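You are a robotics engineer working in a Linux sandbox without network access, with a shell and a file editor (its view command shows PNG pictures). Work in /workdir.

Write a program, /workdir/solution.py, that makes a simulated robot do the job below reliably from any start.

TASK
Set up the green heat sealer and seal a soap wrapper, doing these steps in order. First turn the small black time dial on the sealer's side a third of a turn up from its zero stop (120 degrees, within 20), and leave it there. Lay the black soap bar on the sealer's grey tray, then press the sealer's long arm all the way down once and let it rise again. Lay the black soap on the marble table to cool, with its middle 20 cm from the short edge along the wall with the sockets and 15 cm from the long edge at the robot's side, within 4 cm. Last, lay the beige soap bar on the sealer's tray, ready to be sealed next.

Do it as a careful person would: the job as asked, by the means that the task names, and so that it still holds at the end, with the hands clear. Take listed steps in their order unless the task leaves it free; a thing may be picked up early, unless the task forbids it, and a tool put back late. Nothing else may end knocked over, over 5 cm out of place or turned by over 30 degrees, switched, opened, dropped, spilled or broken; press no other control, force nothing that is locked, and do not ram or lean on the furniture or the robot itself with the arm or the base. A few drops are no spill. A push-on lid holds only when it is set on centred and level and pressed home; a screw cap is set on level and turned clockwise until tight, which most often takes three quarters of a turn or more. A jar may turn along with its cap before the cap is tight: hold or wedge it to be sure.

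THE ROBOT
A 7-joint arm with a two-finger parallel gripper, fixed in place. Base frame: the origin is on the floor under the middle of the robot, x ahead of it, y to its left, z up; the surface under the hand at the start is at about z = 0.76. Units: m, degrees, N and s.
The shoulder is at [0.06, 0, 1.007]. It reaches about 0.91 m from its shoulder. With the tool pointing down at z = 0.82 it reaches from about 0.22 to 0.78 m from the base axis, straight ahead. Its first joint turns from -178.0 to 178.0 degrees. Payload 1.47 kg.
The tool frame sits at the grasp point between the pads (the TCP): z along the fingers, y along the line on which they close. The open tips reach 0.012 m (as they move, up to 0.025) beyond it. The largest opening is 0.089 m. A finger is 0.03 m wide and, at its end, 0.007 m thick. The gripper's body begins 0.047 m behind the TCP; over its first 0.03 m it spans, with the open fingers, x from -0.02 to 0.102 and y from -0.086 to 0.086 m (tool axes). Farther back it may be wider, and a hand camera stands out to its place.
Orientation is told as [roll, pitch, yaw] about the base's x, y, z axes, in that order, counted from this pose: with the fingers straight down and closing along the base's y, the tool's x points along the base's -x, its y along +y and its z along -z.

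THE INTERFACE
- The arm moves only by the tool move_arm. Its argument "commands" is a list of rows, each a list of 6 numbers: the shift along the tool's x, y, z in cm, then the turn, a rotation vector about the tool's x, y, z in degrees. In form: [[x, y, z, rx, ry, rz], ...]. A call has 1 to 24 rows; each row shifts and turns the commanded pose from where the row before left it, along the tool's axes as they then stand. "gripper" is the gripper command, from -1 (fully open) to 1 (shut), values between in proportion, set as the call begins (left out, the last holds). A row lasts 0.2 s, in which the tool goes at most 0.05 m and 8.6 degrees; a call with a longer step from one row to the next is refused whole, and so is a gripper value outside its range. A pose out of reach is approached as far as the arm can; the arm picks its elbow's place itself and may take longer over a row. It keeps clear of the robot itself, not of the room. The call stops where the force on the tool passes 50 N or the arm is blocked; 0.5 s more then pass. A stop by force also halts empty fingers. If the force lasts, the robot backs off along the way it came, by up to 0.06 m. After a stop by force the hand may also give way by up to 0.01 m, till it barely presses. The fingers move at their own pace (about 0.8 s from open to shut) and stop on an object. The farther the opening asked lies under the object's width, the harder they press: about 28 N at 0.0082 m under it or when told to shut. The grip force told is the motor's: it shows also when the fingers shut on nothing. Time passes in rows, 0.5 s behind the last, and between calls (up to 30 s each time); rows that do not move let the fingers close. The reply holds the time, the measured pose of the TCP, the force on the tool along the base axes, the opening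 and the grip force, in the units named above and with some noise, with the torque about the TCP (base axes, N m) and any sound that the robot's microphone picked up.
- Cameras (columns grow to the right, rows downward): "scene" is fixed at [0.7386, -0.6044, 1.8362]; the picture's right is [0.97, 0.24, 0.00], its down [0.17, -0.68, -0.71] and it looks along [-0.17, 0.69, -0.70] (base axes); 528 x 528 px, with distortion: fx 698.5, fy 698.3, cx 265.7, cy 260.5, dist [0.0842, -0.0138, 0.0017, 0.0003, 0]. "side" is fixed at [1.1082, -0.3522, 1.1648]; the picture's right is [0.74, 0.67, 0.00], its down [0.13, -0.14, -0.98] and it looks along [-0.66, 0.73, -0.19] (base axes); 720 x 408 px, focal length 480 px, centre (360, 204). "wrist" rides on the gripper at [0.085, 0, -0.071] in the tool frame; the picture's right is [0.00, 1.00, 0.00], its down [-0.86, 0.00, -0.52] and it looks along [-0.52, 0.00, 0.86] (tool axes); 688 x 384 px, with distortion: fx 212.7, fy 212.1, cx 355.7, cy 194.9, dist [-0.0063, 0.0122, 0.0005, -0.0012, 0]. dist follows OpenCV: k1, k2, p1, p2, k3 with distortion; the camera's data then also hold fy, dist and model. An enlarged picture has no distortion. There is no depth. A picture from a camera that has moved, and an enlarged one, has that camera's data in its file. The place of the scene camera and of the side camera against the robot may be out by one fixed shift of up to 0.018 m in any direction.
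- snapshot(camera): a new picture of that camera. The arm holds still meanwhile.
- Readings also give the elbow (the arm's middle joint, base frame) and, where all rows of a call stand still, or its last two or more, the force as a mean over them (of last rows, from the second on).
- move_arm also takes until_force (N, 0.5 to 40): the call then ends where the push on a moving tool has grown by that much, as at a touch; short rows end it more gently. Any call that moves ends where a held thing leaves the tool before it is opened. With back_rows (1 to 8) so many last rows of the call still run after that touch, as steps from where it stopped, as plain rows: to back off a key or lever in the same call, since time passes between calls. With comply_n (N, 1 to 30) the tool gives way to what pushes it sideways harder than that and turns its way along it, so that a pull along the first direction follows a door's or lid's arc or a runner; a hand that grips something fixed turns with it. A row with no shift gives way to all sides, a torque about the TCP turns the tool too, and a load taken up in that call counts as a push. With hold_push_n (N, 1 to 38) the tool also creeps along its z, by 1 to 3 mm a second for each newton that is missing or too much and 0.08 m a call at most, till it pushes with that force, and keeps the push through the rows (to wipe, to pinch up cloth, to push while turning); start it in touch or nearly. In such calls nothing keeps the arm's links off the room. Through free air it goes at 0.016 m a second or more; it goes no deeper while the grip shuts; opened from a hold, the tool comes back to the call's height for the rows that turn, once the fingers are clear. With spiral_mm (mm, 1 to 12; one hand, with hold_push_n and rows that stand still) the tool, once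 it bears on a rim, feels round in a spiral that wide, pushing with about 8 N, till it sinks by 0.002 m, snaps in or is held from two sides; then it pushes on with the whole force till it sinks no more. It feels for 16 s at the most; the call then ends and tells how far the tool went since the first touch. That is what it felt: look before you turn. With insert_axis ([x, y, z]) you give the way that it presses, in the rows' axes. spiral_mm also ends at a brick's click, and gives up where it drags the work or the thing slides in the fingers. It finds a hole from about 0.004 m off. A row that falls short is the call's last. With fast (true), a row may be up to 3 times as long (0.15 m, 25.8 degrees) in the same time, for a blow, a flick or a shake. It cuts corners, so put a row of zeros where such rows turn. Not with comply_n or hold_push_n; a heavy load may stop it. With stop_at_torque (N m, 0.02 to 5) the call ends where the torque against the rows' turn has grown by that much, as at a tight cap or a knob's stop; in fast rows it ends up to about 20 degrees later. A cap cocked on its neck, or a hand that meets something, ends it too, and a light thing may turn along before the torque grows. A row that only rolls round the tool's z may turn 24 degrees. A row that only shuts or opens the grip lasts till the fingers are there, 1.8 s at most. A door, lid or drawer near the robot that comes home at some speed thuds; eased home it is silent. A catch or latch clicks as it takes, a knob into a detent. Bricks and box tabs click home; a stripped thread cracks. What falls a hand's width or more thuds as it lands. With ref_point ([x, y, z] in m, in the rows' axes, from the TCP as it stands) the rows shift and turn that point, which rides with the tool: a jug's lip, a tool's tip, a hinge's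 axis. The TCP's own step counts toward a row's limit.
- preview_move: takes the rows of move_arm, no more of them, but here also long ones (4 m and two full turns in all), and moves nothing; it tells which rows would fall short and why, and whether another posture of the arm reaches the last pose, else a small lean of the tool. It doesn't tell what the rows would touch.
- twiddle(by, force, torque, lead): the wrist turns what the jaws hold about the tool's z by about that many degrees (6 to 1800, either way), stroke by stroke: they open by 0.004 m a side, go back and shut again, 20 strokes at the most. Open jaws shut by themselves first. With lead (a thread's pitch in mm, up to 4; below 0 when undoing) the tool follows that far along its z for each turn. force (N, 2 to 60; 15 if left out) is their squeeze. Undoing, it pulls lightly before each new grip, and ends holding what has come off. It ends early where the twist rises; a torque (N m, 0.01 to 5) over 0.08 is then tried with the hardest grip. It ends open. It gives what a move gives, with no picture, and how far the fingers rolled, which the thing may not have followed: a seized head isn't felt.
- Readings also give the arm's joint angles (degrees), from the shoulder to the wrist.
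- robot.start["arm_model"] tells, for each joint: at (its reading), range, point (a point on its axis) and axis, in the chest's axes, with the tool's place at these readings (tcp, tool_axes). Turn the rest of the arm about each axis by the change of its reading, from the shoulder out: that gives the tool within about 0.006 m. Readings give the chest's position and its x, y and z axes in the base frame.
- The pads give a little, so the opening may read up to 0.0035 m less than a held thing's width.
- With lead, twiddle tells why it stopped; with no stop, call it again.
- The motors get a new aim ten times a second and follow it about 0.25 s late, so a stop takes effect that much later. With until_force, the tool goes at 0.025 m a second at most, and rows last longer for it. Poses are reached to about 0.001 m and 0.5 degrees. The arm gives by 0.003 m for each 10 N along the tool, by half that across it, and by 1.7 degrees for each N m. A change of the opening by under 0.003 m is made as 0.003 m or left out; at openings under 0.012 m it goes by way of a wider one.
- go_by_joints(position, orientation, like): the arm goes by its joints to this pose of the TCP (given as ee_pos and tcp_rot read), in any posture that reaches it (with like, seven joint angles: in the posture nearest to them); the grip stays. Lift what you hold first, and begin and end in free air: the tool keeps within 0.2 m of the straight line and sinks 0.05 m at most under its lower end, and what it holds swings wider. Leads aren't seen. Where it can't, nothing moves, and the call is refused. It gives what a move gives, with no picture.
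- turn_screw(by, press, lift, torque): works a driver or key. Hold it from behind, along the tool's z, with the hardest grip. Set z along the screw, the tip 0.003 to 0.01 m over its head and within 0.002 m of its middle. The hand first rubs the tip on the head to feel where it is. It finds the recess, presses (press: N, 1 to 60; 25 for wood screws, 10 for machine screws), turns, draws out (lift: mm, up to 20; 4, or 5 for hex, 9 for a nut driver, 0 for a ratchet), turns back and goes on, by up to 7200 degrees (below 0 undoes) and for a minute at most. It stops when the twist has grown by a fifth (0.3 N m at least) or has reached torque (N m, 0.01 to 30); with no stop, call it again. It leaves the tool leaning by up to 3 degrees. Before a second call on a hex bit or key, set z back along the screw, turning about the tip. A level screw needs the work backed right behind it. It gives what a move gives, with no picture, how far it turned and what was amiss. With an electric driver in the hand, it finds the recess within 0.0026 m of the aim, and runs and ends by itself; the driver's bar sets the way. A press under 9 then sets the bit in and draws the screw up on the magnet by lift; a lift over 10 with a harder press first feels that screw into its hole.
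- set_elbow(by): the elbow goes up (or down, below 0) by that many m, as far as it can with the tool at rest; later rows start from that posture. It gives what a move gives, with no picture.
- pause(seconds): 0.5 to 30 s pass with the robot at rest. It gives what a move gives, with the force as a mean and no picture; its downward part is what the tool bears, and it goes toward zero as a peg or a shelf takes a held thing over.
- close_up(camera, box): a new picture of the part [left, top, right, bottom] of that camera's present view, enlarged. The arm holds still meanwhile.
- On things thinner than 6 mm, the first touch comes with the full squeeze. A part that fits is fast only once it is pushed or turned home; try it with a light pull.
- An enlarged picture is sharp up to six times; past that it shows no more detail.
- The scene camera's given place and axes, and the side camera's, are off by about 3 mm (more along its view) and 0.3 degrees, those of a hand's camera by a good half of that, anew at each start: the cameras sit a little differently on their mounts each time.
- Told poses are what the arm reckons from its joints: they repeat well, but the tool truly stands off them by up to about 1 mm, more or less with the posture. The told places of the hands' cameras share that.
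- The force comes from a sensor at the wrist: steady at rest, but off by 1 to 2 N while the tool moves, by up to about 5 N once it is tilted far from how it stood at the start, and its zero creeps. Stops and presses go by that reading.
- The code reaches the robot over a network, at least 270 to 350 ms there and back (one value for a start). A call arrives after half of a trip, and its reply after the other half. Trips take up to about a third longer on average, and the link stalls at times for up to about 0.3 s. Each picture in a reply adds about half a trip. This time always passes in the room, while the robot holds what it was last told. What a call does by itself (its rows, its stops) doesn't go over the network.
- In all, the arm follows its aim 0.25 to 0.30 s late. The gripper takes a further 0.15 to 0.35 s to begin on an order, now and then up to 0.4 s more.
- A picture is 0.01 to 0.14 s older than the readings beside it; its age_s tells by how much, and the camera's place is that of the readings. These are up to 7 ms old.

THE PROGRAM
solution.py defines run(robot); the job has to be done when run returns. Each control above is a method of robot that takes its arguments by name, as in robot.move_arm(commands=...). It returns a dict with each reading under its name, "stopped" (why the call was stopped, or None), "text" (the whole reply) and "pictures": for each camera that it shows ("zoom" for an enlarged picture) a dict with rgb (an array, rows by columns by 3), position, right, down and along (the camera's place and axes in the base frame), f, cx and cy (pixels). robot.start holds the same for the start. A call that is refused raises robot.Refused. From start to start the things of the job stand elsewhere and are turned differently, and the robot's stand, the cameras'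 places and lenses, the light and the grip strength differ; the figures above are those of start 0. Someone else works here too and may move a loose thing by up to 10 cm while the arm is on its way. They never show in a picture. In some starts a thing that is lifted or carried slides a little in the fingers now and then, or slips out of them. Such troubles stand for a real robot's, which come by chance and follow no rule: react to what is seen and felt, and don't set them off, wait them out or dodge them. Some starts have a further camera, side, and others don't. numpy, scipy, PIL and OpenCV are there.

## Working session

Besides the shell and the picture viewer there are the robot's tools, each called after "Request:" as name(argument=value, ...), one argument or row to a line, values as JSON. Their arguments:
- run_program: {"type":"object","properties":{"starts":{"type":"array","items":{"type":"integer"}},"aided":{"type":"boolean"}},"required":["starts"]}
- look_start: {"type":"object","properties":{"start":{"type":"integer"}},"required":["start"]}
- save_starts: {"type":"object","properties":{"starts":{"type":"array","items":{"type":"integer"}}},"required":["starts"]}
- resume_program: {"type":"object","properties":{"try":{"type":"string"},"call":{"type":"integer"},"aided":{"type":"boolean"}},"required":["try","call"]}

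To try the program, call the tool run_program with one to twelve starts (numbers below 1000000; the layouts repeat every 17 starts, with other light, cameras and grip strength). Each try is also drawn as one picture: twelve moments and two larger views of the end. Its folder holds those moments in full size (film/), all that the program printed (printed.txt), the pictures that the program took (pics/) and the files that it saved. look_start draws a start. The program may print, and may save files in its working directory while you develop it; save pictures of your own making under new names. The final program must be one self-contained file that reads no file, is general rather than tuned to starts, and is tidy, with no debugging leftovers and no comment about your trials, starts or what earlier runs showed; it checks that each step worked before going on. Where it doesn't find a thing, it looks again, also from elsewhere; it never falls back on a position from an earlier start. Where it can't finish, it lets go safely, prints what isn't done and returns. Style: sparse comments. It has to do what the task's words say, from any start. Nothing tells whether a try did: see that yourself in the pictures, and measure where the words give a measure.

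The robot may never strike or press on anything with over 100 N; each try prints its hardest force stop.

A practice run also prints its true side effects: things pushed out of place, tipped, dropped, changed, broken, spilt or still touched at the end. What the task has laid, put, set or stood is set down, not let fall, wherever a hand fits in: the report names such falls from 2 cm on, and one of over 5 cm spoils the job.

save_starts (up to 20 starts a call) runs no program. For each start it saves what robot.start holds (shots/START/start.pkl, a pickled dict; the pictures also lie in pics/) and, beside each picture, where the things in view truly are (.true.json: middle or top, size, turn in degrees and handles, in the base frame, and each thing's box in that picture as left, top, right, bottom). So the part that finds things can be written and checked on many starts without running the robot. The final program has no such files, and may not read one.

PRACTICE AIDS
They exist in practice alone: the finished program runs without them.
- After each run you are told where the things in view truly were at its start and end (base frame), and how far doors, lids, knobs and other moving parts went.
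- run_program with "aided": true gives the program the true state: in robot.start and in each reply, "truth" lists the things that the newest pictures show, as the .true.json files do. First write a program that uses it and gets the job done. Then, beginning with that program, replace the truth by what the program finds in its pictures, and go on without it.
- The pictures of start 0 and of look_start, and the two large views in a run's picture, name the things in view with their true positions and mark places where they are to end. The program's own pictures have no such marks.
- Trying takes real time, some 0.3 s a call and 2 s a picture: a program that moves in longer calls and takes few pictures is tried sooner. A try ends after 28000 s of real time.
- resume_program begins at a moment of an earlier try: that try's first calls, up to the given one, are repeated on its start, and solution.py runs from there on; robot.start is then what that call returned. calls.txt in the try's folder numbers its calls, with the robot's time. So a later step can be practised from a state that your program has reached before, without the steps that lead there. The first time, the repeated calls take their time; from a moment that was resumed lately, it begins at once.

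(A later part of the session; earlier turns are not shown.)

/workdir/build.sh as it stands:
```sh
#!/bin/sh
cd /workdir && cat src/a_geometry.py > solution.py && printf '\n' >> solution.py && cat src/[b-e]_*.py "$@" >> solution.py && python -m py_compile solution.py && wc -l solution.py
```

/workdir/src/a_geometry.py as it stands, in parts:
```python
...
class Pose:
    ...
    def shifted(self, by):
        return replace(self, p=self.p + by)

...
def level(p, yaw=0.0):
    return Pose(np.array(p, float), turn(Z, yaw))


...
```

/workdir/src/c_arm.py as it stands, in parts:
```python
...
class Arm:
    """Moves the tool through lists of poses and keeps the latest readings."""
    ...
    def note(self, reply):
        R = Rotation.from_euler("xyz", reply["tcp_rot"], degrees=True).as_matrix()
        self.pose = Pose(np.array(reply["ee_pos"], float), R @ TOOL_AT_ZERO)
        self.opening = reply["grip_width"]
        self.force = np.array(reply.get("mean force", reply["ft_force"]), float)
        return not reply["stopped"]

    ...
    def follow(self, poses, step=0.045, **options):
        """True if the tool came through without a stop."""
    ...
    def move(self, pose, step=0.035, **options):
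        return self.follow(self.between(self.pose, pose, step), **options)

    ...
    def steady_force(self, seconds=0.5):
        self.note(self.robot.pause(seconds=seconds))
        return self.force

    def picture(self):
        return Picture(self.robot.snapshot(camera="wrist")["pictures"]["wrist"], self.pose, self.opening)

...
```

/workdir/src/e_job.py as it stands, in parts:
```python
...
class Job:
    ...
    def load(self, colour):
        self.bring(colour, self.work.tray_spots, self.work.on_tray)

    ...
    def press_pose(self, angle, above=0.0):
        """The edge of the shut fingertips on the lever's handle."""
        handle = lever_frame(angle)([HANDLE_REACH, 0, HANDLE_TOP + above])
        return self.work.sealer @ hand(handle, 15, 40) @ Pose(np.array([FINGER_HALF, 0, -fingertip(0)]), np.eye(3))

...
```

```bash
cd /workdir; cat src/b_vision.py; cat dev/hooks.py
```

```text
# ------------------------------------------------------------------ vision

class Picture:
    """A wrist picture in log colours (brightness, red over green, green over blue)."""

    def __init__(self, data, tool, opening):
        self.eye = np.array(data["position"], float)
        self.axes = np.array([data["right"], data["down"], data["along"]], float)
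        self.focal = np.array([data["f"], data.get("fy", data["f"])], float)
        self.centre = np.array([data["cx"], data["cy"]], float)
        self.dist = np.zeros(5) if data.get("dist") is None else np.array(data["dist"], float)
        log = np.log(cv2.GaussianBlur(np.asarray(data["rgb"], np.float32), (0, 0), 0.7) + 4)
        self.colours = np.dstack([log.mean(2), log[..., 0] - log[..., 1], log[..., 1] - log[..., 2]])
        self.size = np.array(log.shape[1::-1])
        self.open_view = np.full(log.shape[:2], 255, np.uint8)
        for part in finger_boxes(opening):
            fill(self.open_view, self.project((tool @ part.grown(0.003)).corners()), 0)

    def project(self, points):
        c = (np.asarray(points) - self.eye) @ self.axes.T
        x, y = np.moveaxis(c[..., :2] / np.maximum(c[..., 2:], 1e-3), -1, 0)
        k1, k2, p1, p2, k3 = self.dist
        r2 = np.minimum(x * x + y * y, 4.0)
        gain = 1 + r2 * (k1 + r2 * (k2 + r2 * k3))
        skew = np.clip([x * y, x * x, y * y], -4, 4)
        x = x * gain + 2 * p1 * skew[0] + p2 * (r2 + 2 * skew[1])
        y = y * gain + 2 * p2 * skew[0] + p1 * (r2 + 2 * skew[2])
        return np.clip(np.stack([x, y], -1) * self.focal + self.centre, -2e4, 2e4)


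class Sheet:
    """A picture resampled on the x-y plane of a frame."""

    def __init__(self, picture, frame, size, step):
        self.eye, self.frame, self.step = picture.eye, frame, step
        self.middle = np.round(np.array(size) / step / 2)
        u, v = np.meshgrid(*[np.arange(-m, m + 1) * step for m in self.middle])
        self.points = frame(np.dstack([u, v, 0 * u]))
        pixels = picture.project(self.points).astype(np.float32)
        self.colours = cv2.remap(picture.colours, pixels, None, cv2.INTER_LINEAR,
                                 borderMode=cv2.BORDER_REPLICATE)
        self.seen = cv2.remap(picture.open_view, pixels, None, cv2.INTER_NEAREST) > 0

    @classmethod
    def facing(cls, picture, point, size, step):
        normal = unit(point - picture.eye)
        u = unit(np.cross(picture.axes[1] + 0.3 * picture.axes[0], normal))
        frame = Pose(point, np.column_stack([u, np.cross(normal, u), normal]))
        return cls(picture, frame, (size, size), step)

    def pixels(self, points):
        eye = (self.eye - self.frame.p) @ self.frame.R
        rays = (points - self.eye) @ self.frame.R
        scale = np.abs(eye[2]) / np.maximum(-np.sign(eye[2]) * rays[:, 2:], 1e-3)
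        return np.clip((eye[:2] + rays[:, :2] * scale) / self.step + self.middle, -2e4, 2e4)

    def paint(self, shapes):
        """Class map of convex shapes, given as (class, points) from back to front."""
        classes = np.zeros(self.seen.shape, np.uint8)
        for value, points in shapes:
            fill(classes, self.pixels(points), value)
        return classes


def fill(image, pixels, value):
    hull = cv2.convexHull(np.round(pixels * 16).astype(np.int32))
    cv2.fillConvexPoly(image, hull, value, cv2.LINE_8, 4)


def ramp(values, zero, one):
    return np.clip((values - zero) / (one - zero), 0, 1)


def maximise(score, start, steps):
    start, steps = np.array(start, float), np.array(steps, float)
    for scale in (1.0, 0.3):
        simplex = np.vstack([np.zeros(len(start)), scale * np.eye(len(start))])
        best = minimize(lambda d: -score(start + d * steps), simplex[0], method="Nelder-Mead",
                        options={"initial_simplex": simplex, "xatol": 0.02, "fatol": 1e-4})
        start = start + best.x * steps
    return start, -best.fun


def overlap(mask, evidence, seen):
    """Soft intersection over union of a painted mask and a map of evidence from 0 to 1."""
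    mask = mask & seen
    common = evidence[mask].sum()
    return common / (np.count_nonzero(mask) + evidence[seen].sum() - common + 1e-6)


def marble_colour(picture, point):
    sheet = Sheet(picture, level(point), (0.25, 0.45), 0.005)
    return np.median(sheet.colours[sheet.seen], axis=0)


def greenness(sheet, marble):
    light, red, yellow = np.moveaxis(sheet.colours - marble, -1, 0)
    return ramp(red, -0.10, -0.22) * ramp(light, -2.0, -1.6) * ramp(yellow, -0.22, -0.16)


def sealer_match(sheet, evidence, sealer, angle=LEVER_RAISED):
    shapes = [(1, sealer(part.grown(-ROUNDING).corners())) if name in ("housing", "cheeks", "lever")
              else (0, sealer(part.corners())) for name, part in sealer_boxes(angle).items()]
    return overlap(sheet.paint(shapes) > 0, evidence, sheet.seen)


def find_sealer(picture, marble, guess=None):
    """Fit the sealer's outline to the green in a picture; returns its frame and the match."""
    middle = np.array([0.09, 0.04, 0.05])
    if guess is None:
        wide = Sheet(picture, level([0.6, 0, TABLE_Z + DIAL_HEIGHT + middle[2]]), (1.2, 1.8), 0.005)
        green = ((greenness(wide, marble) > 0.5) & wide.seen).astype(np.uint8)
        count, blobs, stats, _ = cv2.connectedComponentsWithStats(green)
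        if count < 2:
            return None, 0.0
        spot = wide.points[blobs == 1 + np.argmax(stats[1:, cv2.CC_STAT_AREA])].mean(0)
        yaws = range(-180, 180, 30)
    else:
        spot, yaws = guess(middle), [bearing(guess.R[:, 0])]
    sheet = Sheet.facing(picture, spot, 0.6, 0.004 if guess is None else 0.002)
    evidence = greenness(sheet, marble)

    def frame(v):
        return level([v[0], v[1], spot[2]], v[2]) @ level(-middle)

    def score(v):
        return sealer_match(sheet, evidence, frame(v))

    starts = sorted(([*spot[:2], yaw] for yaw in yaws), key=score)[-4:]
    v, match = max((maximise(score, s, [0.02, 0.02, 10]) for s in starts), key=lambda r: r[1])
    return frame(v), match


def lever_angle(picture, marble, sealer):
    sheet = Sheet.facing(picture, sealer([0.1, 0.04, 0.07]), 0.6, 0.002)
    evidence = greenness(sheet, marble)
    return max(range(0, 28), key=lambda angle: sealer_match(sheet, evidence, sealer, angle))


def knob_outline():
    rings = ((KNOB_RADIUS, 0.0005), (KNOB_RADIUS, KNOB_LENGTH - 0.0035), (KNOB_RADIUS - 0.0015, KNOB_LENGTH))
    return np.array([turn(Y, a) @ [0, -depth, radius] for radius, depth in rings for a in range(0, 360, 10)])


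def find_dial(picture, marble, sealer):
    """Refine the sealer's place on the dial's white label and black knob."""
    label = np.array([[x, -0.0005, z] for x in (-LABEL_HALF, LABEL_HALF) for z in (-LABEL_HALF, LABEL_HALF)])
    knob = knob_outline()
    housing = sealer_boxes()["housing"].corners()
    match = 0.0
    for size, step, stride in ((0.10, 0.0008, 0.005), (0.06, 0.00025, 0.001)):
        sheet = Sheet.facing(picture, sealer.p, size, step)
        green = greenness(sheet, marble)
        light = sheet.colours[..., 0] - np.median(sheet.colours[..., 0][green >= green.max() / 2])
        white, black = ramp(light, 0.0, 0.4) * (1 - green), ramp(light, -0.2, -0.55) * (1 - green)
        evidence = np.stack([np.full_like(green, 0.45), green, white, black]) * sheet.seen
        rows, columns = np.indices(green.shape)

        def frame(v, base=sealer):
            return base.shifted(sheet.frame.R @ v)

        def score(v):
            at = frame(v)
            classes = sheet.paint([(1, at(housing)), (2, at(label)), (3, at(knob))])
            return evidence[classes, rows, columns].sum() / (sheet.seen.sum() + 1)

        v, _ = maximise(score, [0, 0, 0], [stride, stride, 2 * stride])
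        sealer = frame(v)
        classes = sheet.paint([(2, sealer(label)), (3, sealer(knob))])
        match = min(e[(classes == k) & sheet.seen].sum() / np.count_nonzero(classes == k)
                    for k, e in ((2, white), (3, black)))
    return sealer, match


def read_pointer(picture, sealer):
    """The white mark's angle, clockwise from straight up, or None."""
    face = sealer @ Pose(np.array([0, -KNOB_LENGTH, 0]), np.column_stack([X, Z, -Y]))
    sheet = Sheet(picture, face, (0.03, 0.03), 0.0002)
    u, v = np.moveaxis(face.inverse()(sheet.points)[..., :2], -1, 0)
    disc = np.hypot(u, v) < 0.8 * KNOB_RADIUS
    light = sheet.colours[..., 0]
    mark = disc & (light > np.median(light[disc]) + 0.6)
    count, blobs, stats, _ = cv2.connectedComponentsWithStats(mark.astype(np.uint8))
    if count < 2:
        return None
    mark = blobs == 1 + np.argmax(stats[1:, cv2.CC_STAT_AREA])
    if not 8e-6 < mark.sum() * sheet.step ** 2 < 4e-5:
        return None
    spots = np.array([v[mark], u[mark]])
    axis = np.linalg.eigh(np.cov(spots))[1][:, 1]
    return bearing(axis * np.sign(axis @ spots.mean(1)))


def find_corner(picture, sealer):
    """Frame at the table's corner, x along the wall and y toward it, from the two edges; or None."""
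    def near_edge(yaw):
        sheet = Sheet(picture, level(sealer([-0.35, -0.25, -DIAL_HEIGHT]), yaw), (0.5, 0.8), 0.002)
        light, seen = sheet.colours[..., 0], sheet.seen
        rise = ramp(light[:, 4:] - light[:, :-4], 0.2, 0.8) * (seen[:, 4:] & seen[:, :-4])
        lengths = cv2.GaussianBlur(rise.sum(0)[None] * sheet.step, (7, 1), 0)[0]
        offset = (np.argmax(lengths) + 2 - sheet.middle[0]) * sheet.step
        return lengths @ lengths, lengths.max(), sheet.frame @ level([offset, 0, 0])

    yaw = bearing(sealer.R[:, 0])
    for spread in (np.arange(-15, 16, 1.5), np.arange(-1, 1.1, 0.25)):
        yaw = max(yaw + spread, key=lambda a: near_edge(a)[0])
    _, length, edge = near_edge(yaw)

    # The marble is brighter and warmer than the gap behind it.
    sheet = Sheet(picture, edge @ level([0.15, 0.37, 0]), (0.26, 0.36), 0.002)
    warmth = sheet.colours @ [1, 0, 2]
    drops = np.median((warmth[:-5] - warmth[5:]) * (sheet.seen[:-5] & sheet.seen[5:]), axis=1)
    if length < 0.22 or drops.max() < 0.15:
        return None
    return sheet.frame @ level([-0.15, (np.argmax(drops) + 2.5 - sheet.middle[1]) * sheet.step, 0])


def soapness(sheet, marble, colour):
    """Evidence from 0 to 1 for the soap's bare ends, against their surroundings."""
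    light, red, yellow = np.moveaxis(sheet.colours - marble, -1, 0)
    if colour == "black":
        kernel = np.ones((2 * round(0.03 / sheet.step) + 1,) * 2, np.uint8)
        light = np.minimum(light, 0.1)
        dip = cv2.morphologyEx(light, cv2.MORPH_BLACKHAT, kernel)
        return ramp(dip, 0.35, 0.85) * ramp(np.abs(red), 0.2, 0.12) * sheet.seen
    tint = yellow - np.abs(red - 0.01)
    plain = sheet.seen & (np.abs(tint) < 0.05)
    reach = 0.05 / sheet.step
    size = (2 * round(reach) + 1,) * 2
    around = cv2.blur(tint * plain, size) / (cv2.blur(plain.astype(np.float32), size) + 0.05)
    return ramp(tint - around, 0.02, 0.07) * ramp(red, 0.11, 0.07) * ramp(light, -1.2, -0.9) * sheet.seen


def soap_spots(sheet, evidence, count):
    """The likeliest (place, yaw) of two bare ends with a paper band between them."""
    best, best_yaw = np.full(evidence.shape, -1.0, np.float32), np.zeros(evidence.shape)
    middle = round(0.03 / sheet.step)
    for yaw in range(0, 180, 15):
        R = turn(Z, yaw)[:2, :2] / sheet.step
        kernel = np.zeros((2 * middle + 1,) * 2, np.float32)
        fill(kernel, SIGNS[::2, :2] * [0.007, 0.022] @ R.T + middle, 1)
        ends = cv2.filter2D(evidence.astype(np.float32), -1, kernel / kernel.sum())

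        def at(x, y):
            return np.roll(ends, -np.round(R @ [x, y]).astype(int)[::-1], (0, 1))

        beside = sum(at(x, y) for x in (-0.03, 0.03) for y in (-0.056, 0.056)) / 4
        score = np.minimum(at(0.03, 0), at(-0.03, 0)) - ends - 0.5 * beside
        best_yaw[score > best] = yaw
        best = np.maximum(best, score)
    spots = []
    while len(spots) < count and best.max() > 0.15:
        row, column = np.unravel_index(np.argmax(best), best.shape)
        spots.append((sheet.points[row, column], best_yaw[row, column] + bearing(sheet.frame.R[:, 0])))
        cv2.circle(best, (int(column), int(row)), round(0.04 / sheet.step), -1, -1)
    return spots


def rounded(lo, hi, radius=0.003):
    part = box(lo, hi)
    return np.vstack([part(SIGNS * (part.half - radius * (1 - axis))) for axis in (X, Y, Z)])


PAPER, ENDS = 1, (2, 3)
SOAP_SLABS = [(ENDS[0], rounded(-SOAP / 2, [-BAND / 2, *SOAP[1:] / 2])),
              (ENDS[1], rounded([BAND / 2, *-SOAP[1:] / 2], SOAP / 2)),
              (PAPER, box([-BAND / 2, *-SOAP[1:] / 2], [BAND / 2, *SOAP[1:] / 2]).corners())]


def fit_soap(picture, marble, colour, spot, yaw, floor):
    """Fit the bar lying flat, standing on an edge or resting askew; returns its box and the match."""
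    sheet = Sheet.facing(picture, np.array([*spot[:2], floor + SOAP[2] / 2]), 0.17, 0.001)
    evidence = soapness(sheet, marble, colour)
    near = np.linalg.norm(sheet.points - sheet.frame.p, axis=-1) < 0.075

    def painted(pose):
        slabs = [(kind, pose(points)) for kind, points in SOAP_SLABS]
        return sheet.paint(sorted(slabs, key=lambda slab: -np.linalg.norm(slab[1].mean(0) - sheet.eye)))

    def fitted(pose_of, start, steps):
        v, _ = maximise(lambda v: overlap(painted(pose_of(v)) > PAPER, evidence, sheet.seen & near), start, steps)
        classes = painted(pose_of(v))
        bare, paper = (classes > PAPER) & sheet.seen, (classes == PAPER) & sheet.seen
        if not paper.any() or min(evidence[classes == end].sum() for end in ENDS) <= 0.12 * bare.sum():
            return pose_of(v), 0.0
        shown = np.count_nonzero(bare | paper) / np.count_nonzero(classes)
        contrast = np.median(sheet.colours[paper, 0]) - np.median(sheet.colours[bare, 0])
        around = cv2.dilate(classes, np.ones((13, 13), np.uint8)) > 0
        banded = ramp(contrast, 0.3, 0.6) if colour == "black" else ramp(contrast, -0.3, -0.1)
        return pose_of(v), overlap(bare, evidence, sheet.seen & around) * ramp(shown, 0.6, 0.9) * banded

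    def resting(height, tipped):
        return fitted(lambda v: Pose(np.array([v[0], v[1], floor + height / 2]), turn(Z, v[2]) @ tipped),
                      [*spot[:2], yaw], [0.006, 0.006, 8])

    flat, match = resting(SOAP[2], np.eye(3))
    pose = flat
    if match < 0.72:
        def askew(v):
            R = flat.R @ Rotation.from_rotvec(v[3:], degrees=True).as_matrix()
            p = flat.p + sheet.frame.R @ v[:3]
            lowest = np.abs(R[2]) @ SOAP / 2
            return Pose(np.array([*p[:2], np.clip(p[2], floor + lowest, floor + lowest + 0.035)]), R)

        others = [resting(SOAP[1], turn(X, 90)), fitted(askew, np.zeros(6), [0.004, 0.004, -0.015, 20, 20, 5])]
        pose, match = max([(flat, match)] + [(p, m - 0.08) for p, m in others], key=lambda r: r[1])
    return Box(pose.p, pose.R, SOAP / 2), match


def find_soap(picture, marble, colour, sealer):
    """The best match for a bar on the table or on the tray, as (box, match)."""
    table, tray = sealer.p[2] - DIAL_HEIGHT, sealer((TRAY_LO + TRAY_HI) / 2)
    tray[2] = sealer.p[2] + TRAY_HI[2]
    found = (None, 0.0)
    for middle, size in (([0.52, 0.05, table], (0.8, 1.0)), (tray, (0.26, 0.26))):
        sheet = Sheet(picture, level(middle + SOAP[2] * Z), size, 0.002)
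        for spot, yaw in soap_spots(sheet, soapness(sheet, marble, colour), 2):
            local = sealer.inverse()(spot)[:2]
            if np.all((local > TRAY_LO[:2]) & (local < TRAY_HI[:2])) == (middle is tray):
                found = max(found, fit_soap(picture, marble, colour, spot, yaw, middle[2]), key=lambda r: r[1])
    return found


class Relief:
    """Whatever a mask on a sheet shows, taken to stand out of that plane by a given height."""

    def __init__(self, sheet, mask, height):
        self.sheet, self.height = sheet, height
        mask = cv2.morphologyEx((mask & sheet.seen).astype(np.uint8), cv2.MORPH_OPEN, np.ones((2, 2), np.uint8))
        mask = cv2.morphologyEx(mask, cv2.MORPH_CLOSE, np.ones((9, 9), np.uint8))
        self.gaps = np.minimum(cv2.distanceTransform(1 - mask, cv2.DIST_L2, 3) * sheet.step, 1.0)

    def distance(self, points):
        local = self.sheet.frame.inverse()(points)
        cells = np.round(local[:, :2] / self.sheet.step + self.sheet.middle).astype(int)
        inside = np.clip(cells, 0, 2 * self.sheet.middle.astype(int))
        gaps = self.gaps[inside[:, 1], inside[:, 0]] + np.linalg.norm(cells - inside, axis=1) * self.sheet.step
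        return np.hypot(gaps, np.maximum(local[:, 2] - self.height, 0))


def find_clutter(picture, marble, corner, known):
    """Things on the table other than the known boxes."""
    sheet = Sheet(picture, corner @ level([0.36, -0.41, 0]), (0.70, 0.80), 0.003)
    light, red, yellow = np.moveaxis(cv2.blur(sheet.colours - marble, (2, 2)), -1, 0)
    texture = cv2.morphologyEx(light, cv2.MORPH_GRADIENT, np.ones((3, 3), np.uint8))
    odd = (np.hypot(red, yellow) > 0.1) | (texture > 0.3)
    explained = sheet.paint([(1, part.grown(0.008).corners()) for part in known]) > 0
    return Relief(sheet, odd & ~explained, CLUTTER_HEIGHT)


def find_plugs(picture, corner):
    """Dark plugs and cords on the wall."""
    wall = corner @ Pose(np.array([0.35, WALL_GAP, 0.17]), np.column_stack([X, Z, -Y]))
    sheet = Sheet(picture, wall, (0.70, 0.28), 0.003)
    dip = cv2.morphologyEx(sheet.colours[..., 0], cv2.MORPH_BLACKHAT, np.ones((35, 35), np.uint8))
    return Relief(sheet, dip > 0.6, PLUG_DEPTH)


# ---- development hooks
import pickle as _pk, traceback as _tb
np.set_printoptions(precision=4, suppress=True, linewidth=220)
_LOG = open('dev.log', 'w'); _PICS = []; _ST = {'depth': 0, 'truth': [], 'n': 0}
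def _log(*a): print('  ' * _ST['depth'] + ' '.join(str(x) for x in a), file=_LOG, flush=True)
def _d(v):
    if isinstance(v, Pose):
        h, t, l = Rotation.from_matrix(v.R @ (FLIP if v.R[2, 2] < 0 and not isinstance(v, Box) else np.eye(3))).as_euler('ZYX', degrees=True)
        return '<%s h%.1f t%.1f l%.1f%s>' % (v.p, h, -t, l, ' w%.3f o%.3f' % (v.width, v.opening) if isinstance(v, Grasp) else '')
    if isinstance(v, dict): return '{' + ', '.join(k + ':' + _d(x) for k, x in v.items()) + '}'
    if isinstance(v, tuple): return '(' + ', '.join(_d(x) for x in v) + ')'
    if isinstance(v, (float, np.floating)): return '%.4f' % v
    if isinstance(v, (str, bool, np.bool_, int, type(None))): return str(v)
    return '.'
def _trace(owner, name, quiet=False):
    f = owner[name] if isinstance(owner, dict) else getattr(owner, name)
    def g(*a, **k):
        args = ' '.join(s for s in map(_d, a) if s != '.')
        if not quiet: _log('>', name, args)
        _ST['depth'] += 1
        try: r = f(*a, **k)
        finally: _ST['depth'] -= 1
        if quiet or r is not None: _log('<', name, [x for x in a if isinstance(x, str)] or '', _d(r))
        return r
    owner.__setitem__(name, g) if isinstance(owner, dict) else setattr(owner, name, g)
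for _n in [n for n in vars(Job) if not n.startswith('_') and n not in ('dial_pose', 'dial_arc', 'press_pose', 'holding', 'sealer_views', 'bars_at_dial', 'look', 'plan')]: _trace(Job, _n)
for _n in ('find_sealer', 'find_dial', 'find_corner', 'find_soap', 'read_pointer', 'lever_angle'): _trace(globals(), _n, True)
_trace(Workplace, 'plan_grasp', True)
class _Proxy:
    def __init__(s, r): s._r = r; s.start = r.start; s.Refused = r.Refused; s.last = r.start
    def __getattr__(s, name):
        def call(**k):
            k = _inject(s, name, k)
            o = getattr(s._r, name)(**k); _ST['n'] += 1
            if 'ee_pos' in o:
                s.last = o
                _log('#%d' % _ST['n'], name[:5], len(k.get('commands', [])), {a: round(b, 2) for a, b in k.items() if a in ('gripper', 'until_force')} or '', 't', o['t'], o['ee_pos'], 'F', o.get('mean force', o['ft_force']), 'w', o['grip_width'], 'q', [round(q) for q in o['joint angles']], o.get('heard', ''), (o['stopped'] or '')[:110])
            else:
                tr = [(t['name'][:11], t.get('now', t.get('centre')), *([t['yaw'], t['tilt']] if 'yaw' in t else [])) for t in o.get('truth', []) if t['name'] in ('soap bar', 'sealer time dial', 'sealer arm')]
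                _log('#%d' % _ST['n'], name, tr)
                _PICS.append((name, o.get('truth'), np.array(s.last['ee_pos']), Rotation.from_euler('xyz', s.last['tcp_rot'], degrees=True).as_matrix() @ TOOL_AT_ZERO, s.last['grip_width']))
            return o
        return call
def _inject(proxy, name, k): return k
_run = run
def run(robot):
    try: _run(_Proxy(robot))
    except Exception: _log(_tb.format_exc()); print(_tb.format_exc()[-600:])
    _pk.dump(_PICS, open('log.pkl', 'wb'))
```

```bash
cd /workdir; cut -c1-230 runs/006_start0/dev.log | sed -n '1,175p'
```

```text
> survey 
  #1 move_ 8 {'gripper': -1} t 2.7 [0.4706, 0.0303, 1.1996] F [0.0, 0.0, 0.0] w 0.0888 q [27, -8, -20, 86, -3, 102, -137]  
  #2 go_by 0  t 6.5 [0.4698, 0.0296, 1.1999] F [0.1, -0.2, -0.1] w 0.0888 q [6, -21, -1, 104, -2, 82, 5]  
  #3 snapshot [('sealer time', 0.0), ('soap bar', [0.475, 0.087, 0.772], 175.0, 0), ('sealer arm', 22.0), ('soap bar', [0.466, 0.238, 0.772], 113.0, 0)]
  < find_sealer  (<[0.6226 0.3005 0.79  ] h-0.6 t-0.0 l0.0>, 0.9180)
  < find_corner  <[0.2174 0.4483 0.76  ] h0.7 t-0.0 l0.0>
  < find_soap ['black'] (<[0.4794 0.0904 0.772 ] h-4.5 t-0.0 l0.0>, 0.8365)
  < find_soap ['beige'] (<[0.4701 0.2414 0.772 ] h113.3 t-0.0 l0.0>, 0.8358)
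> set_dial 
  > inspect_sealer 
    > travel <[0.6014 0.1707 1.15  ] h-0.6 t32.0 l0.0>
      #4 move_ 15 {'gripper': -1.0} t 11.6 [0.6011, 0.1709, 1.1485] F [0.3, -0.1, -0.1] w 0.0888 q [6, -5, 15, 104, -12, 51, 26]  
    #5 snapshot [('sealer time', 0.0), ('soap bar', [0.475, 0.087, 0.772], 175.0, 0), ('sealer arm', 22.0), ('soap bar', [0.466, 0.238, 0.772], 113.0, 0)]
    < find_sealer  (<[0.6244 0.3008 0.79  ] h0.1 t-0.0 l0.0>, 0.9071)
    < find_soap ['black'] (<[0.4807 0.091  0.772 ] h-4.3 t-0.0 l0.0>, 0.7805)
    < find_soap ['beige'] (<[0.4707 0.2405 0.772 ] h114.0 t-0.0 l0.0>, 0.8040)
    < lever_angle  22
  < inspect_sealer  ({black:<[0.4807 0.091  0.772 ] h-4.3 t-0.0 l0.0>, beige:<[0.4707 0.2405 0.772 ] h114.0 t-0.0 l0.0>}, 22)
  > travel <[0.6219 0.2227 0.913 ] h-90.6 t-25.0 l0.0> 0.0460
    #6 move_ 24 {'gripper': -0.03} t 18.1 [0.4905, 0.1706, 0.9138] F [0.0, -0.1, 0.0] w 0.046 q [-5, 2, 19, 126, 21, 54, 80]  
    #7 move_ 9 {'gripper': -0.03} t 20.8 [0.6218, 0.2225, 0.9131] F [0.2, -0.1, -0.4] w 0.046 q [-3, 25, 20, 98, 20, 52, 94]  
  > read_dial 0.1200
    #8 move_ 1 {'gripper': -0.03} t 21.8 [0.6216, 0.2224, 0.9133] F [0.1, 0.0, -0.1] w 0.046 q [-3, 25, 20, 98, 20, 52, 94]  
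    #9 snapshot [('sealer time', 0.0), ('soap bar', [0.475, 0.087, 0.772], 175.0, 0), ('sealer arm', 22.0), ('soap bar', [0.466, 0.238, 0.772], 113.0, 0)]
    < find_soap ['black'] (None, 0.0000)
    < find_soap ['beige'] (<[0.4697 0.2363 0.772 ] h114.9 t-0.0 l0.0>, 0.7651)
    #10 close_up [('sealer time', 0.0), ('soap bar', [0.475, 0.087, 0.772], 175.0, 0), ('sealer arm', 22.0), ('soap bar', [0.466, 0.238, 0.772], 113.0, 0)]
    < find_dial  (<[0.6213 0.3005 0.7872] h-0.6 t-0.0 l0.0>, 0.8849)
    < read_pointer  -120.4046
  < read_dial  -0.4046
  > read_dial 0.0450
    #11 move_ 3 {'gripper': -0.03} t 24.6 [0.6206, 0.2547, 0.8439] F [0.5, 0.0, -0.1] w 0.046 q [1, 32, 20, 100, 20, 43, 94]  
    #12 snapshot [('sealer time', 0.0), ('soap bar', [0.475, 0.087, 0.772], 175.0, 0), ('sealer arm', 22.0), ('soap bar', [0.466, 0.238, 0.772], 113.0, 0)]
    < find_soap ['black'] (None, 0.0000)
    < find_soap ['beige'] (<[0.4681 0.2358 0.7706] h115.8 t-0.0 l0.0>, 0.5056)
    #13 close_up [('sealer time', 0.0), ('soap bar', [0.475, 0.087, 0.772], 175.0, 0), ('sealer arm', 22.0), ('soap bar', [0.466, 0.238, 0.772], 113.0, 0)]
    < find_dial  (<[0.621  0.3    0.7874] h-0.6 t-0.0 l0.0>, 0.8920)
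    < read_pointer  -120.4931
  < read_dial  -0.4931
  > turn_dial 120.4931
    > feel_for_label -30.1644
      #14 move_ 6 {'gripper': 0.24} t 28.1 [0.5955, 0.2495, 0.8323] F [0.2, 0.3, -0.3] w 0.034 q [-13, 28, 42, 128, 33, -8, 69]  
      #15 move_ 11 {'until_force': 6} t 31.1 [0.6134, 0.2679, 0.8022] F [0.3, 0.2, -0.1] w 0.034 q [-6, 35, 36, 122, 32, -10, 69]  
      #16 move_ 21 {'until_force': 2.5} t 35.2 [0.6133, 0.2755, 0.8019] F [0.1, -0.6, 0.2] w 0.034 q [-4, 36, 36, 122, 33, -11, 69]  stopped in row 16: the force on the tool changed by as much as was asked; the commanded pose now 
      #17 move_ 1  t 36.3 [0.6137, 0.2729, 0.8005] F [0.3, 0.3, -0.1] w 0.034 q [-5, 36, 36, 122, 32, -11, 69]  
    < feel_for_label  True
    #18 move_ 1 {'gripper': 0.6} t 37.9 [0.6138, 0.2727, 0.8004] F [0.29, 0.03, -0.03] w 0.022 q [-5, 36, 36, 122, 32, -11, 69]  
    #19 move_ 11 {'until_force': 20} t 40.9 [0.6223, 0.2725, 0.8024] F [-2.0, -1.1, -0.1] w 0.022 q [9, 43, 12, 87, 23, 54, 96]  
    #20 move_ 1 {'gripper': 0.24} t 42.4 [0.6226, 0.2724, 0.8038] F [-0.94, -0.46, -0.86] w 0.0336 q [9, 42, 12, 87, 24, 54, 96]  
    #21 move_ 6  t 44.6 [0.6129, 0.2726, 0.8008] F [-0.3, -0.4, -0.6] w 0.0336 q [-4, 36, 36, 121, 37, -10, 64]  
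    #22 move_ 1 {'gripper': 0.6} t 46.8 [0.6137, 0.2725, 0.8015] F [0.25, -0.21, 0.85] w 0.022 q [-5, 36, 36, 121, 37, -10, 64]  
    #23 move_ 11 {'until_force': 20} t 50.0 [0.6224, 0.2721, 0.8027] F [-2.5, -1.1, 2.2] w 0.022 q [11, 42, 9, 87, 26, 55, 95]  
    #24 move_ 1 {'gripper': 0.24} t 51.4 [0.6233, 0.2726, 0.8025] F [-0.91, -0.48, 0.69] w 0.0336 q [11, 43, 9, 86, 26, 55, 95]  
    #25 move_ 6  t 53.5 [0.6122, 0.2723, 0.8012] F [0.0, 0.1, -0.3] w 0.0336 q [-4, 36, 37, 121, 43, -11, 59]  
    #26 move_ 1 {'gripper': 0.6} t 55.6 [0.6134, 0.2723, 0.8013] F [0.47, -0.97, 0.2] w 0.022 q [-4, 36, 37, 121, 43, -11, 59]  
    #27 move_ 11 {'until_force': 20} t 58.6 [0.6222, 0.2721, 0.8026] F [-0.9, -3.6, 1.0] w 0.022 q [12, 42, 7, 87, 28, 56, 94]  
    #28 move_ 1 {'gripper': 0.24} t 60.1 [0.6223, 0.273, 0.8024] F [-0.07, -1.57, 0.25] w 0.034 q [12, 42, 7, 87, 28, 56, 94]  
    #29 move_ 4  t 61.8 [0.6281, 0.2557, 0.8382] F [-0.3, -0.3, 0.0] w 0.034 q [11, 39, 6, 86, 27, 60, 94]  
  > read_dial 0.0450
    #30 move_ 2 {'gripper': -0.03} t 63.6 [0.6211, 0.2529, 0.8436] F [0.0, -0.2, -0.1] w 0.046 q [12, 31, 7, 99, 29, 46, 88]  
    #31 snapshot [('sealer time', 122.7), ('soap bar', [0.475, 0.087, 0.772], 175.0, 0), ('sealer arm', 22.0), ('soap bar', [0.466, 0.238, 0.772], 113.0, 0)]
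    < find_soap ['black'] (None, 0.0000)
    < find_soap ['beige'] (<[0.4694 0.2367 0.7707] h116.2 t-0.0 l0.0>, 0.5715)
    #32 close_up [('sealer time', 122.7), ('soap bar', [0.475, 0.087, 0.772], 175.0, 0), ('sealer arm', 22.0), ('soap bar', [0.466, 0.238, 0.772], 113.0, 0)]
    < find_dial  (<[0.621  0.3003 0.7875] h-0.6 t-0.0 l0.0>, 0.8917)
    < read_pointer  2.7532
  < read_dial  122.7532
  #33 move_ 3  t 66.6 [0.6206, 0.2224, 0.9122] F [0.7, 0.1, 0.0] w 0.046 q [10, 24, 5, 98, 28, 54, 90]  
> load black
  > bring black
    < plan_grasp ['black'] <[0.4755 0.0914 0.7902] h-4.3 t26.0 l0.0 w0.055 o0.077>
    > transfer black <[0.4755 0.0914 0.7902] h-4.3 t26.0 l0.0 w0.055 o0.077>
      > pick black <[0.4755 0.0914 0.7902] h-4.3 t26.0 l0.0 w0.055 o0.077>
        > travel <[0.4755 0.0914 0.8902] h-4.3 t26.0 l0.0 w0.055 o0.077> 0.0770
          #34 move_ 24 {'gripper': -0.73} t 72.8 [0.4802, 0.1179, 0.8903] F [0.1, -0.1, -0.2] w 0.0768 q [10, -12, 5, 153, -26, 15, 40]  
          #35 move_ 2 {'gripper': -0.73} t 74.0 [0.4749, 0.0917, 0.8905] F [0.2, 0.1, -0.1] w 0.0768 q [8, -14, 4, 155, -26, 15, 40]  
        #36 snapshot [('sealer time', 122.7), ('soap bar', [0.475, 0.087, 0.772], 175.0, 0), ('sealer arm', 22.0), ('soap bar', [0.466, 0.238, 0.772], 113.0, 0)]
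        < find_soap ['black'] (<[0.4782 0.0885 0.7707] h-4.6 t-0.0 l0.0>, 0.7839)
        < find_soap ['beige'] (<[0.4686 0.2395 0.7707] h113.4 t-0.0 l0.0>, 0.8370)
        #37 move_ 5  t 76.7 [0.4732, 0.0891, 0.8239] F [0.3, 0.0, -0.1] w 0.0768 q [-5, -1, 11, 153, -61, 5, 70]  
        #38 snapshot [('sealer time', 122.7), ('soap bar', [0.475, 0.087, 0.772], 175.0, 0), ('sealer arm', 22.0), ('soap bar', [0.466, 0.238, 0.772], 113.0, 0)]
        < find_soap ['black'] (<[0.4778 0.0877 0.7707] h-5.2 t-0.0 l0.0>, 0.8032)
        < find_soap ['beige'] (<[0.4685 0.2384 0.7707] h114.0 t-0.0 l0.0>, 0.8259)
        #39 move_ 1  t 78.4 [0.4721, 0.088, 0.824] F [0.2, 0.0, 0.0] w 0.0768 q [-5, -1, 11, 153, -61, 5, 71]  
        #40 move_ 12 {'until_force': 5} t 81.7 [0.4744, 0.0884, 0.7894] F [0.3, -0.1, 0.0] w 0.0768 q [-5, 8, 9, 147, -90, 5, 98]  
        #41 snapshot [('sealer time', 122.7), ('soap bar', [0.475, 0.087, 0.772], 175.0, 0), ('sealer arm', 22.0), ('soap bar', [0.466, 0.238, 0.772], 113.0, 0)]
        < find_soap ['black'] (<[0.4779 0.0873 0.7707] h-4.8 t-0.0 l0.0>, 0.7457)
        < find_soap ['beige'] (None, 0.0000)
        #42 move_ 1 {'gripper': 1.0} t 84.8 [0.4739, 0.0883, 0.7893] F [-0.02, -0.1, 0.3] w 0.0548 q [-5, 8, 9, 147, -90, 5, 98]  
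      < pick ['black'] <[0.4727 0.0882 0.7889] h-5.2 t26.0 l0.0 w0.055 o0.077>
      > lay black <[0.4727 0.0882 0.7889] h-5.2 t26.0 l0.0 w0.055 o0.077>
        #43 move_ 5  t 86.7 [0.4736, 0.0878, 0.8243] F [0.1, -0.2, -1.2] w 0.0548 q [-5, -1, 11, 153, -61, 5, 71]  
        > carry black <[0.7476 0.2368 0.8819] h29.7 t26.0 l0.0>
          #44 move_ 19  t 91.4 [0.7484, 0.2369, 0.881] F [-0.1, -0.2, -1.0] w 0.0548 q [-4, 44, 29, 84, -24, 33, 1]  
        < carry ['black'] True
        #45 snapshot [('sealer time', 122.7), ('soap bar', [0.75, 0.238, 0.862], -150.0, 2), ('sealer arm', 22.0), ('soap bar', [0.466, 0.238, 0.772], 113.0, 0)]
        < find_soap ['beige'] (None, 0.0000)
        > lower <[0.7476 0.2368 0.8469] h29.7 t26.0 l0.0>
          #46 pause 0  t 93.3 [0.7481, 0.2367, 0.881] F [-0.16, -0.15, -1.0] w 0.0548 q [-4, 43, 29, 84, -24, 33, 1]  
          #47 move_ 24 {'until_force': 4} t 98.5 [0.7479, 0.2364, 0.8505] F [0.2, -0.1, 0.7] w 0.0548 q [-3, 46, 27, 85, -24, 28, 2]  stopped in row 22: the force on the tool changed by as much as was asked; the commanded pose now
          #48 pause 0  t 99.8 [0.7479, 0.2364, 0.8505] F [0.06, -0.32, 0.46] w 0.0548 q [-3, 46, 27, 85, -24, 28, 2]  
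          #49 move_ 11 {'until_force': 4} t 101.8 [0.7481, 0.2367, 0.8501] F [0.2, -0.1, 0.9] w 0.0548 q [-3, 46, 27, 84, -24, 30, 2]  stopped in row 6: the force on the tool changed by as much as was asked; the commanded pose now
          #50 pause 0  t 103.1 [0.7481, 0.2367, 0.8501] F [0.11, -0.26, 0.55] w 0.0548 q [-3, 46, 27, 84, -24, 30, 2]  
        < lower  0.0032
      < lay ['black'] True
      > rise 0.0690
        #51 move_ 1 {'gripper': -0.55} t 104.8 [0.7479, 0.2367, 0.85] F [0.03, -0.21, 0.12] w 0.0692 q [-3, 46, 27, 85, -25, 29, 2]  
        #52 move_ 3  t 106.2 [0.748, 0.2359, 0.8846] F [-0.2, -0.1, -0.2] w 0.0692 q [-4, 43, 28, 84, -23, 33, 1]  
        #53 move_ 2  t 107.6 [0.7482, 0.2364, 0.9503] F [0.3, -0.3, 0.2] w 0.0692 q [-4, 39, 30, 80, -20, 40, -1]  
      #54 snapshot [('sealer time', 122.7), ('soap bar', [0.749, 0.237, 0.83], -150.0, 0), ('sealer arm', 22.0), ('soap bar', [0.466, 0.238, 0.772], 113.0, 0)]
      < find_soap ['black'] (<[0.7505 0.2389 0.8287] h29.0 t-0.0 l0.0>, 0.7669)
      < find_soap ['beige'] (None, 0.0000)
    < transfer ['black'] <[0.7505 0.2389 0.8287] h29.0 t-0.0 l0.0>
> seal 
  > touch_handle 
    > inspect_sealer 
      > travel <[0.5997 0.1705 1.1487] h-0.6 t32.0 l0.0>
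        #55 move_ 24 {'gripper': -1.0} t 114.1 [0.6001, 0.1704, 1.1495] F [0.3, 0.1, 0.1] w 0.0888 q [-59, -18, 70, 104, 12, 51, 11]  
        #56 move_ 1 {'gripper': -1.0} t 115.1 [0.6, 0.1698, 1.1491] F [0.31, -0.03, 0.15] w 0.0888 q [-59, -18, 70, 104, 12, 51, 10]  
      #57 snapshot [('sealer time', 122.7), ('soap bar', [0.749, 0.237, 0.83], -150.0, 0), ('sealer arm', 22.0), ('soap bar', [0.466, 0.238, 0.772], 113.0, 0)]
      < find_sealer  (<[0.6245 0.3017 0.7887] h-0.0 t-0.0 l0.0>, 0.9084)
      < find_soap ['black'] (<[0.7528 0.2393 0.8287] h28.1 t-0.0 l0.0>, 0.8000)
      < find_soap ['beige'] (<[0.4697 0.2405 0.7707] h113.9 t-0.0 l0.0>, 0.8190)
      < lever_angle  22
    < inspect_sealer  ({black:<[0.7528 0.2393 0.8287] h28.1 t-0.0 l0.0>, beige:<[0.4697 0.2405 0.7707] h113.9 t-0.0 l0.0>}, 22)
    > travel <[0.7876 0.3376 1.0314] h14.4 t40.0 l0.0> 0.0000
      #58 move_ 22 {'gripper': 1.0} t 121.4 [0.7882, 0.3378, 1.0301] F [0.3, -0.3, 0.3] w 0.0 q [-129, -51, 136, 60, 35, 41, -3]  
    #59 move_ 3  t 122.9 [0.7966, 0.3377, 1.0097] F [-0.4, -0.6, 0.0] w 0.0 q [-130, -53, 136, 60, 36, 38, -4]  
    #60 pause 0  t 124.1 [0.7963, 0.3382, 1.0092] F [0.05, -0.02, 0.21] w 0.0 q [-130, -53, 137, 60, 36, 38, -4]  
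    #61 move_ 15 {'until_force': 2} t 126.9 [0.8034, 0.3374, 0.9967] F [-0.8, -0.3, 1.2] w 0.0 q [-132, -55, 137, 58, 37, 38, -4]  stopped in row 10: the force on the tool changed by as much as was asked; the commanded pose now li
    #62 pause 0  t 128.2 [0.8034, 0.3374, 0.9968] F [-0.45, -0.39, 0.89] w 0.0 q [-132, -55, 137, 58, 37, 38, -4]  
    #63 move_ 4  t 129.9 [0.7881, 0.3369, 1.032] F [0.0, -0.1, 0.0] w 0.0 q [-129, -51, 134, 60, 36, 41, -3]  
    > inspect_sealer 
      > travel <[0.5997 0.1705 1.1487] h-0.6 t32.0 l0.0>
        #64 move_ 22 {'gripper': -1.0} t 135.2 [0.5997, 0.1704, 1.1474] F [0.2, -0.2, 0.1] w 0.0888 q [-56, -17, 68, 105, 10, 50, 12]  
      #65 snapshot [('sealer time', 122.7), ('soap bar', [0.749, 0.237, 0.83], -150.0, 0), ('sealer arm', 22.0), ('soap bar', [0.466, 0.238, 0.772], 113.0, 0)]
      < find_sealer  (<[0.6231 0.3015 0.7887] h0.1 t-0.0 l0.0>, 0.9091)
      < find_soap ['black'] (<[0.7527 0.2394 0.8287] h27.9 t-0.0 l0.0>, 0.7959)
      < find_soap ['beige'] (<[0.47   0.2408 0.7707] h113.9 t-0.0 l0.0>, 0.8181)
      < lever_angle  22
    < inspect_sealer  ({black:<[0.7527 0.2394 0.8287] h27.9 t-0.0 l0.0>, beige:<[0.47   0.2408 0.7707] h113.9 t-0.0 l0.0>}, 22)
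    > travel <[0.7876 0.3376 1.0314] h14.4 t40.0 l0.0> 0.0000
      #66 move_ 22 {'gripper': 1.0} t 141.4 [0.7868, 0.3375, 1.0308] F [0.2, 0.0, 0.1] w 0.0 q [-130, -50, 136, 61, 34, 41, -2]  
    #67 move_ 3  t 142.8 [0.7967, 0.338, 1.0087] F [-0.1, -0.2, -0.1] w 0.0 q [-131, -53, 137, 60, 36, 38, -3]  
    #68 pause 0  t 144.2 [0.7966, 0.3378, 1.0085] F [0.17, -0.14, -0.17] w 0.0 q [-131, -53, 137, 60, 36, 38, -3]  
    #69 move_ 15 {'until_force': 2} t 146.8 [0.8028, 0.3376, 0.9967] F [0.0, 0.1, 0.7] w 0.0 q [-132, -54, 138, 59, 36, 38, -3]  stopped in row 9: the force on the tool changed by as much as was asked; the commanded pose now lies 
    #70 pause 0  t 148.1 [0.8028, 0.3375, 0.9967] F [-0.01, 0.25, 0.59] w 0.0 q [-132, -54, 138, 59, 36, 38, -3]  
    #71 move_ 4  t 149.7 [0.7877, 0.338, 1.0316] F [0.1, 0.0, 0.0] w 0.0 q [-129, -50, 135, 61, 35, 40, -3]  
    > inspect_sealer 
      > travel <[0.5997 0.1705 1.1487] h-0.6 t32.0 l0.0>
        #72 move_ 22 {'gripper': -1.0} t 155.0 [0.6006, 0.1707, 1.1495] F [0.0, -0.1, -0.1] w 0.0888 q [-56, -16, 69, 104, 8, 51, 13]  
      #73 snapshot [('sealer time', 122.7), ('soap bar', [0.749, 0.237, 0.83], -150.0, 0), ('sealer arm', 22.0), ('soap bar', [0.466, 0.238, 0.772], 113.0, 0)]
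      < find_sealer  (<[0.6235 0.3014 0.7887] h0.1 t-0.0 l0.0>, 0.9090)
      < find_soap ['black'] (<[0.7527 0.2394 0.8287] h28.0 t-0.0 l0.0>, 0.8152)
      < find_soap ['beige'] (<[0.47   0.2403 0.7707] h113.3 t-0.0 l0.0>, 0.8211)
      < lever_angle  22
    < inspect_sealer  ({black:<[0.7527 0.2394 0.8287] h28.0 t-0.0 l0.0>, beige:<[0.47   0.2403 0.7707] h113.3 t-0.0 l0.0>}, 22)
    > travel <[0.7876 0.3376 1.0314] h14.4 t40.0 l0.0> 0.0000
      #74 move_ 22 {'gripper': 1.0} t 161.4 [0.7887, 0.3367, 1.0317] F [0.5, -0.3, 0.4] w 0.0 q [-130, -50, 137, 61, 33, 40, -2]  
    #75 move_ 3  t 162.9 [0.7962, 0.3385, 1.0093] F [0.1, -0.1, 0.0] w 0.0 q [-131, -52, 138, 60, 35, 38, -3]  
    #76 pause 0  t 164.2 [0.7961, 0.3382, 1.0092] F [-0.01, -0.07, 0.04] w 0.0 q [-131, -52, 138, 60, 35, 38, -3]  
    #77 move_ 15 {'until_force': 2} t 167.0 [0.803, 0.3377, 0.9966] F [-0.3, -0.2, 0.7] w 0.0 q [-132, -54, 139, 58, 36, 38, -3]  stopped in row 10: the force on the tool changed by as much as was asked; the commanded pose now lie
    #78 pause 0  t 168.3 [0.803, 0.3378, 0.9967] F [-0.31, -0.46, 0.58] w 0.0 q [-132, -54, 139, 58, 36, 38, -3]  
    #79 move_ 4  t 170.0 [0.7876, 0.3375, 1.0307] F [0.0, -0.3, -0.1] w 0.0 q [-129, -50, 136, 61, 34, 41, -3]  
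    > inspect_sealer 
      > travel <[0.5997 0.1705 1.1487] h-0.6 t32.0 l0.0>
        #80 move_ 22 {'gripper': -1.0} t 175.2 [0.5993, 0.1692, 1.1486] F [0.0, -0.7, -0.2] w 0.0884 q [-54, -16, 66, 105, 8, 50, 13]  
      #81 snapshot [('sealer time', 122.7), ('soap bar', [0.749, 0.237, 0.83], -150.0, 0), ('sealer arm', 22.0), ('soap bar', [0.466, 0.238, 0.772], 113.0, 0)]
      < find_sealer  (<[0.6234 0.3016 0.7887] h-0.0 t-0.0 l0.0>, 0.9075)
      < find_soap ['black'] (<[0.7528 0.2394 0.8287] h27.8 t-0.0 l0.0>, 0.7989)
      < find_soap ['beige'] (<[0.4699 0.2404 0.7707] h113.3 t-0.0 l0.0>, 0.8091)
      < lever_angle  21
    < inspect_sealer  ({black:<[0.7528 0.2394 0.8287] h27.8 t-0.0 l0.0>, beige:<[0.4699 0.2404 0.7707] h113.3 t-0.0 l0.0>}, 21)
    > travel <[0.7876 0.3376 1.0314] h14.4 t40.0 l0.0> 0.0000
      #82 move_ 22 {'gripper': 1.0} t 181.5 [0.7882, 0.3382, 1.0322] F [0.2, -0.1, 0.0] w 0.0 q [-130, -50, 138, 61, 33, 40, -2]  
```

```bash
cd /workdir; ls runs | tail -5; python - <<'E'
import pickle,glob
s=pickle.load(open(sorted(glob.glob('shots/*/start.pkl'))[0],'rb'))
print(s['arm_model']['range'])
E
cat > dev/exp_press.py <<'E'

def run(robot):
    np.set_printoptions(precision=4, suppress=True)
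    class J(Job):
        def __init__(s, robot):
            s.arm = Arm.__new__(Arm); s.arm.robot = robot; s.arm.shoulder = np.array([0.06, 0, 1.007]); s.arm.note(robot.start)
            s.work = type('W', (), {})(); s.work.sealer = level([0.6210, 0.3003, 0.7887], -0.6)
    class P:
        start = robot.start; Refused = robot.Refused
        def __getattr__(s, n):
            def f(**k):
                o = getattr(robot, n)(**k)
                print(n, len(k.get('commands', [])), o.get('t'), o.get('ee_pos'), o.get('mean force', o.get('ft_force')), o.get('heard', ''), o.get('stopped'), [t.get('now') for t in o.get('truth', []) if t['name'] == 'sealer arm'])
                return o
            return f
    j = J(P()); arm = j.arm
    print('expected', j.press_pose(22).p, j.press_pose(0).p)
    arm.follow([j.press_pose(a) for a in np.arange(21, 2.9, -1)], until_force=15)
    arm.steady_force(); arm.picture()
    arm.follow([j.press_pose(a) for a in np.arange(2.75, -2.6, -0.25)], until_force=9)
    arm.steady_force(); arm.picture()
    for k in range(6):
        arm.move(arm.pose.shifted(-0.002 * Z)); arm.steady_force(); arm.picture()
        if arm.force[2] > 22: break
E
./build.sh dev/exp_press.py
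```

```text
005_start6
005_start7
005_start8
005_start9
006_start0
[[-175.0, 175.0], [-116.0, 118.0], [-175.0, 175.0], [-3.0, 181.0], [-175.0, 175.0], [-95.0, 178.0], [-175.0, 175.0]]
1190 solution.py
```

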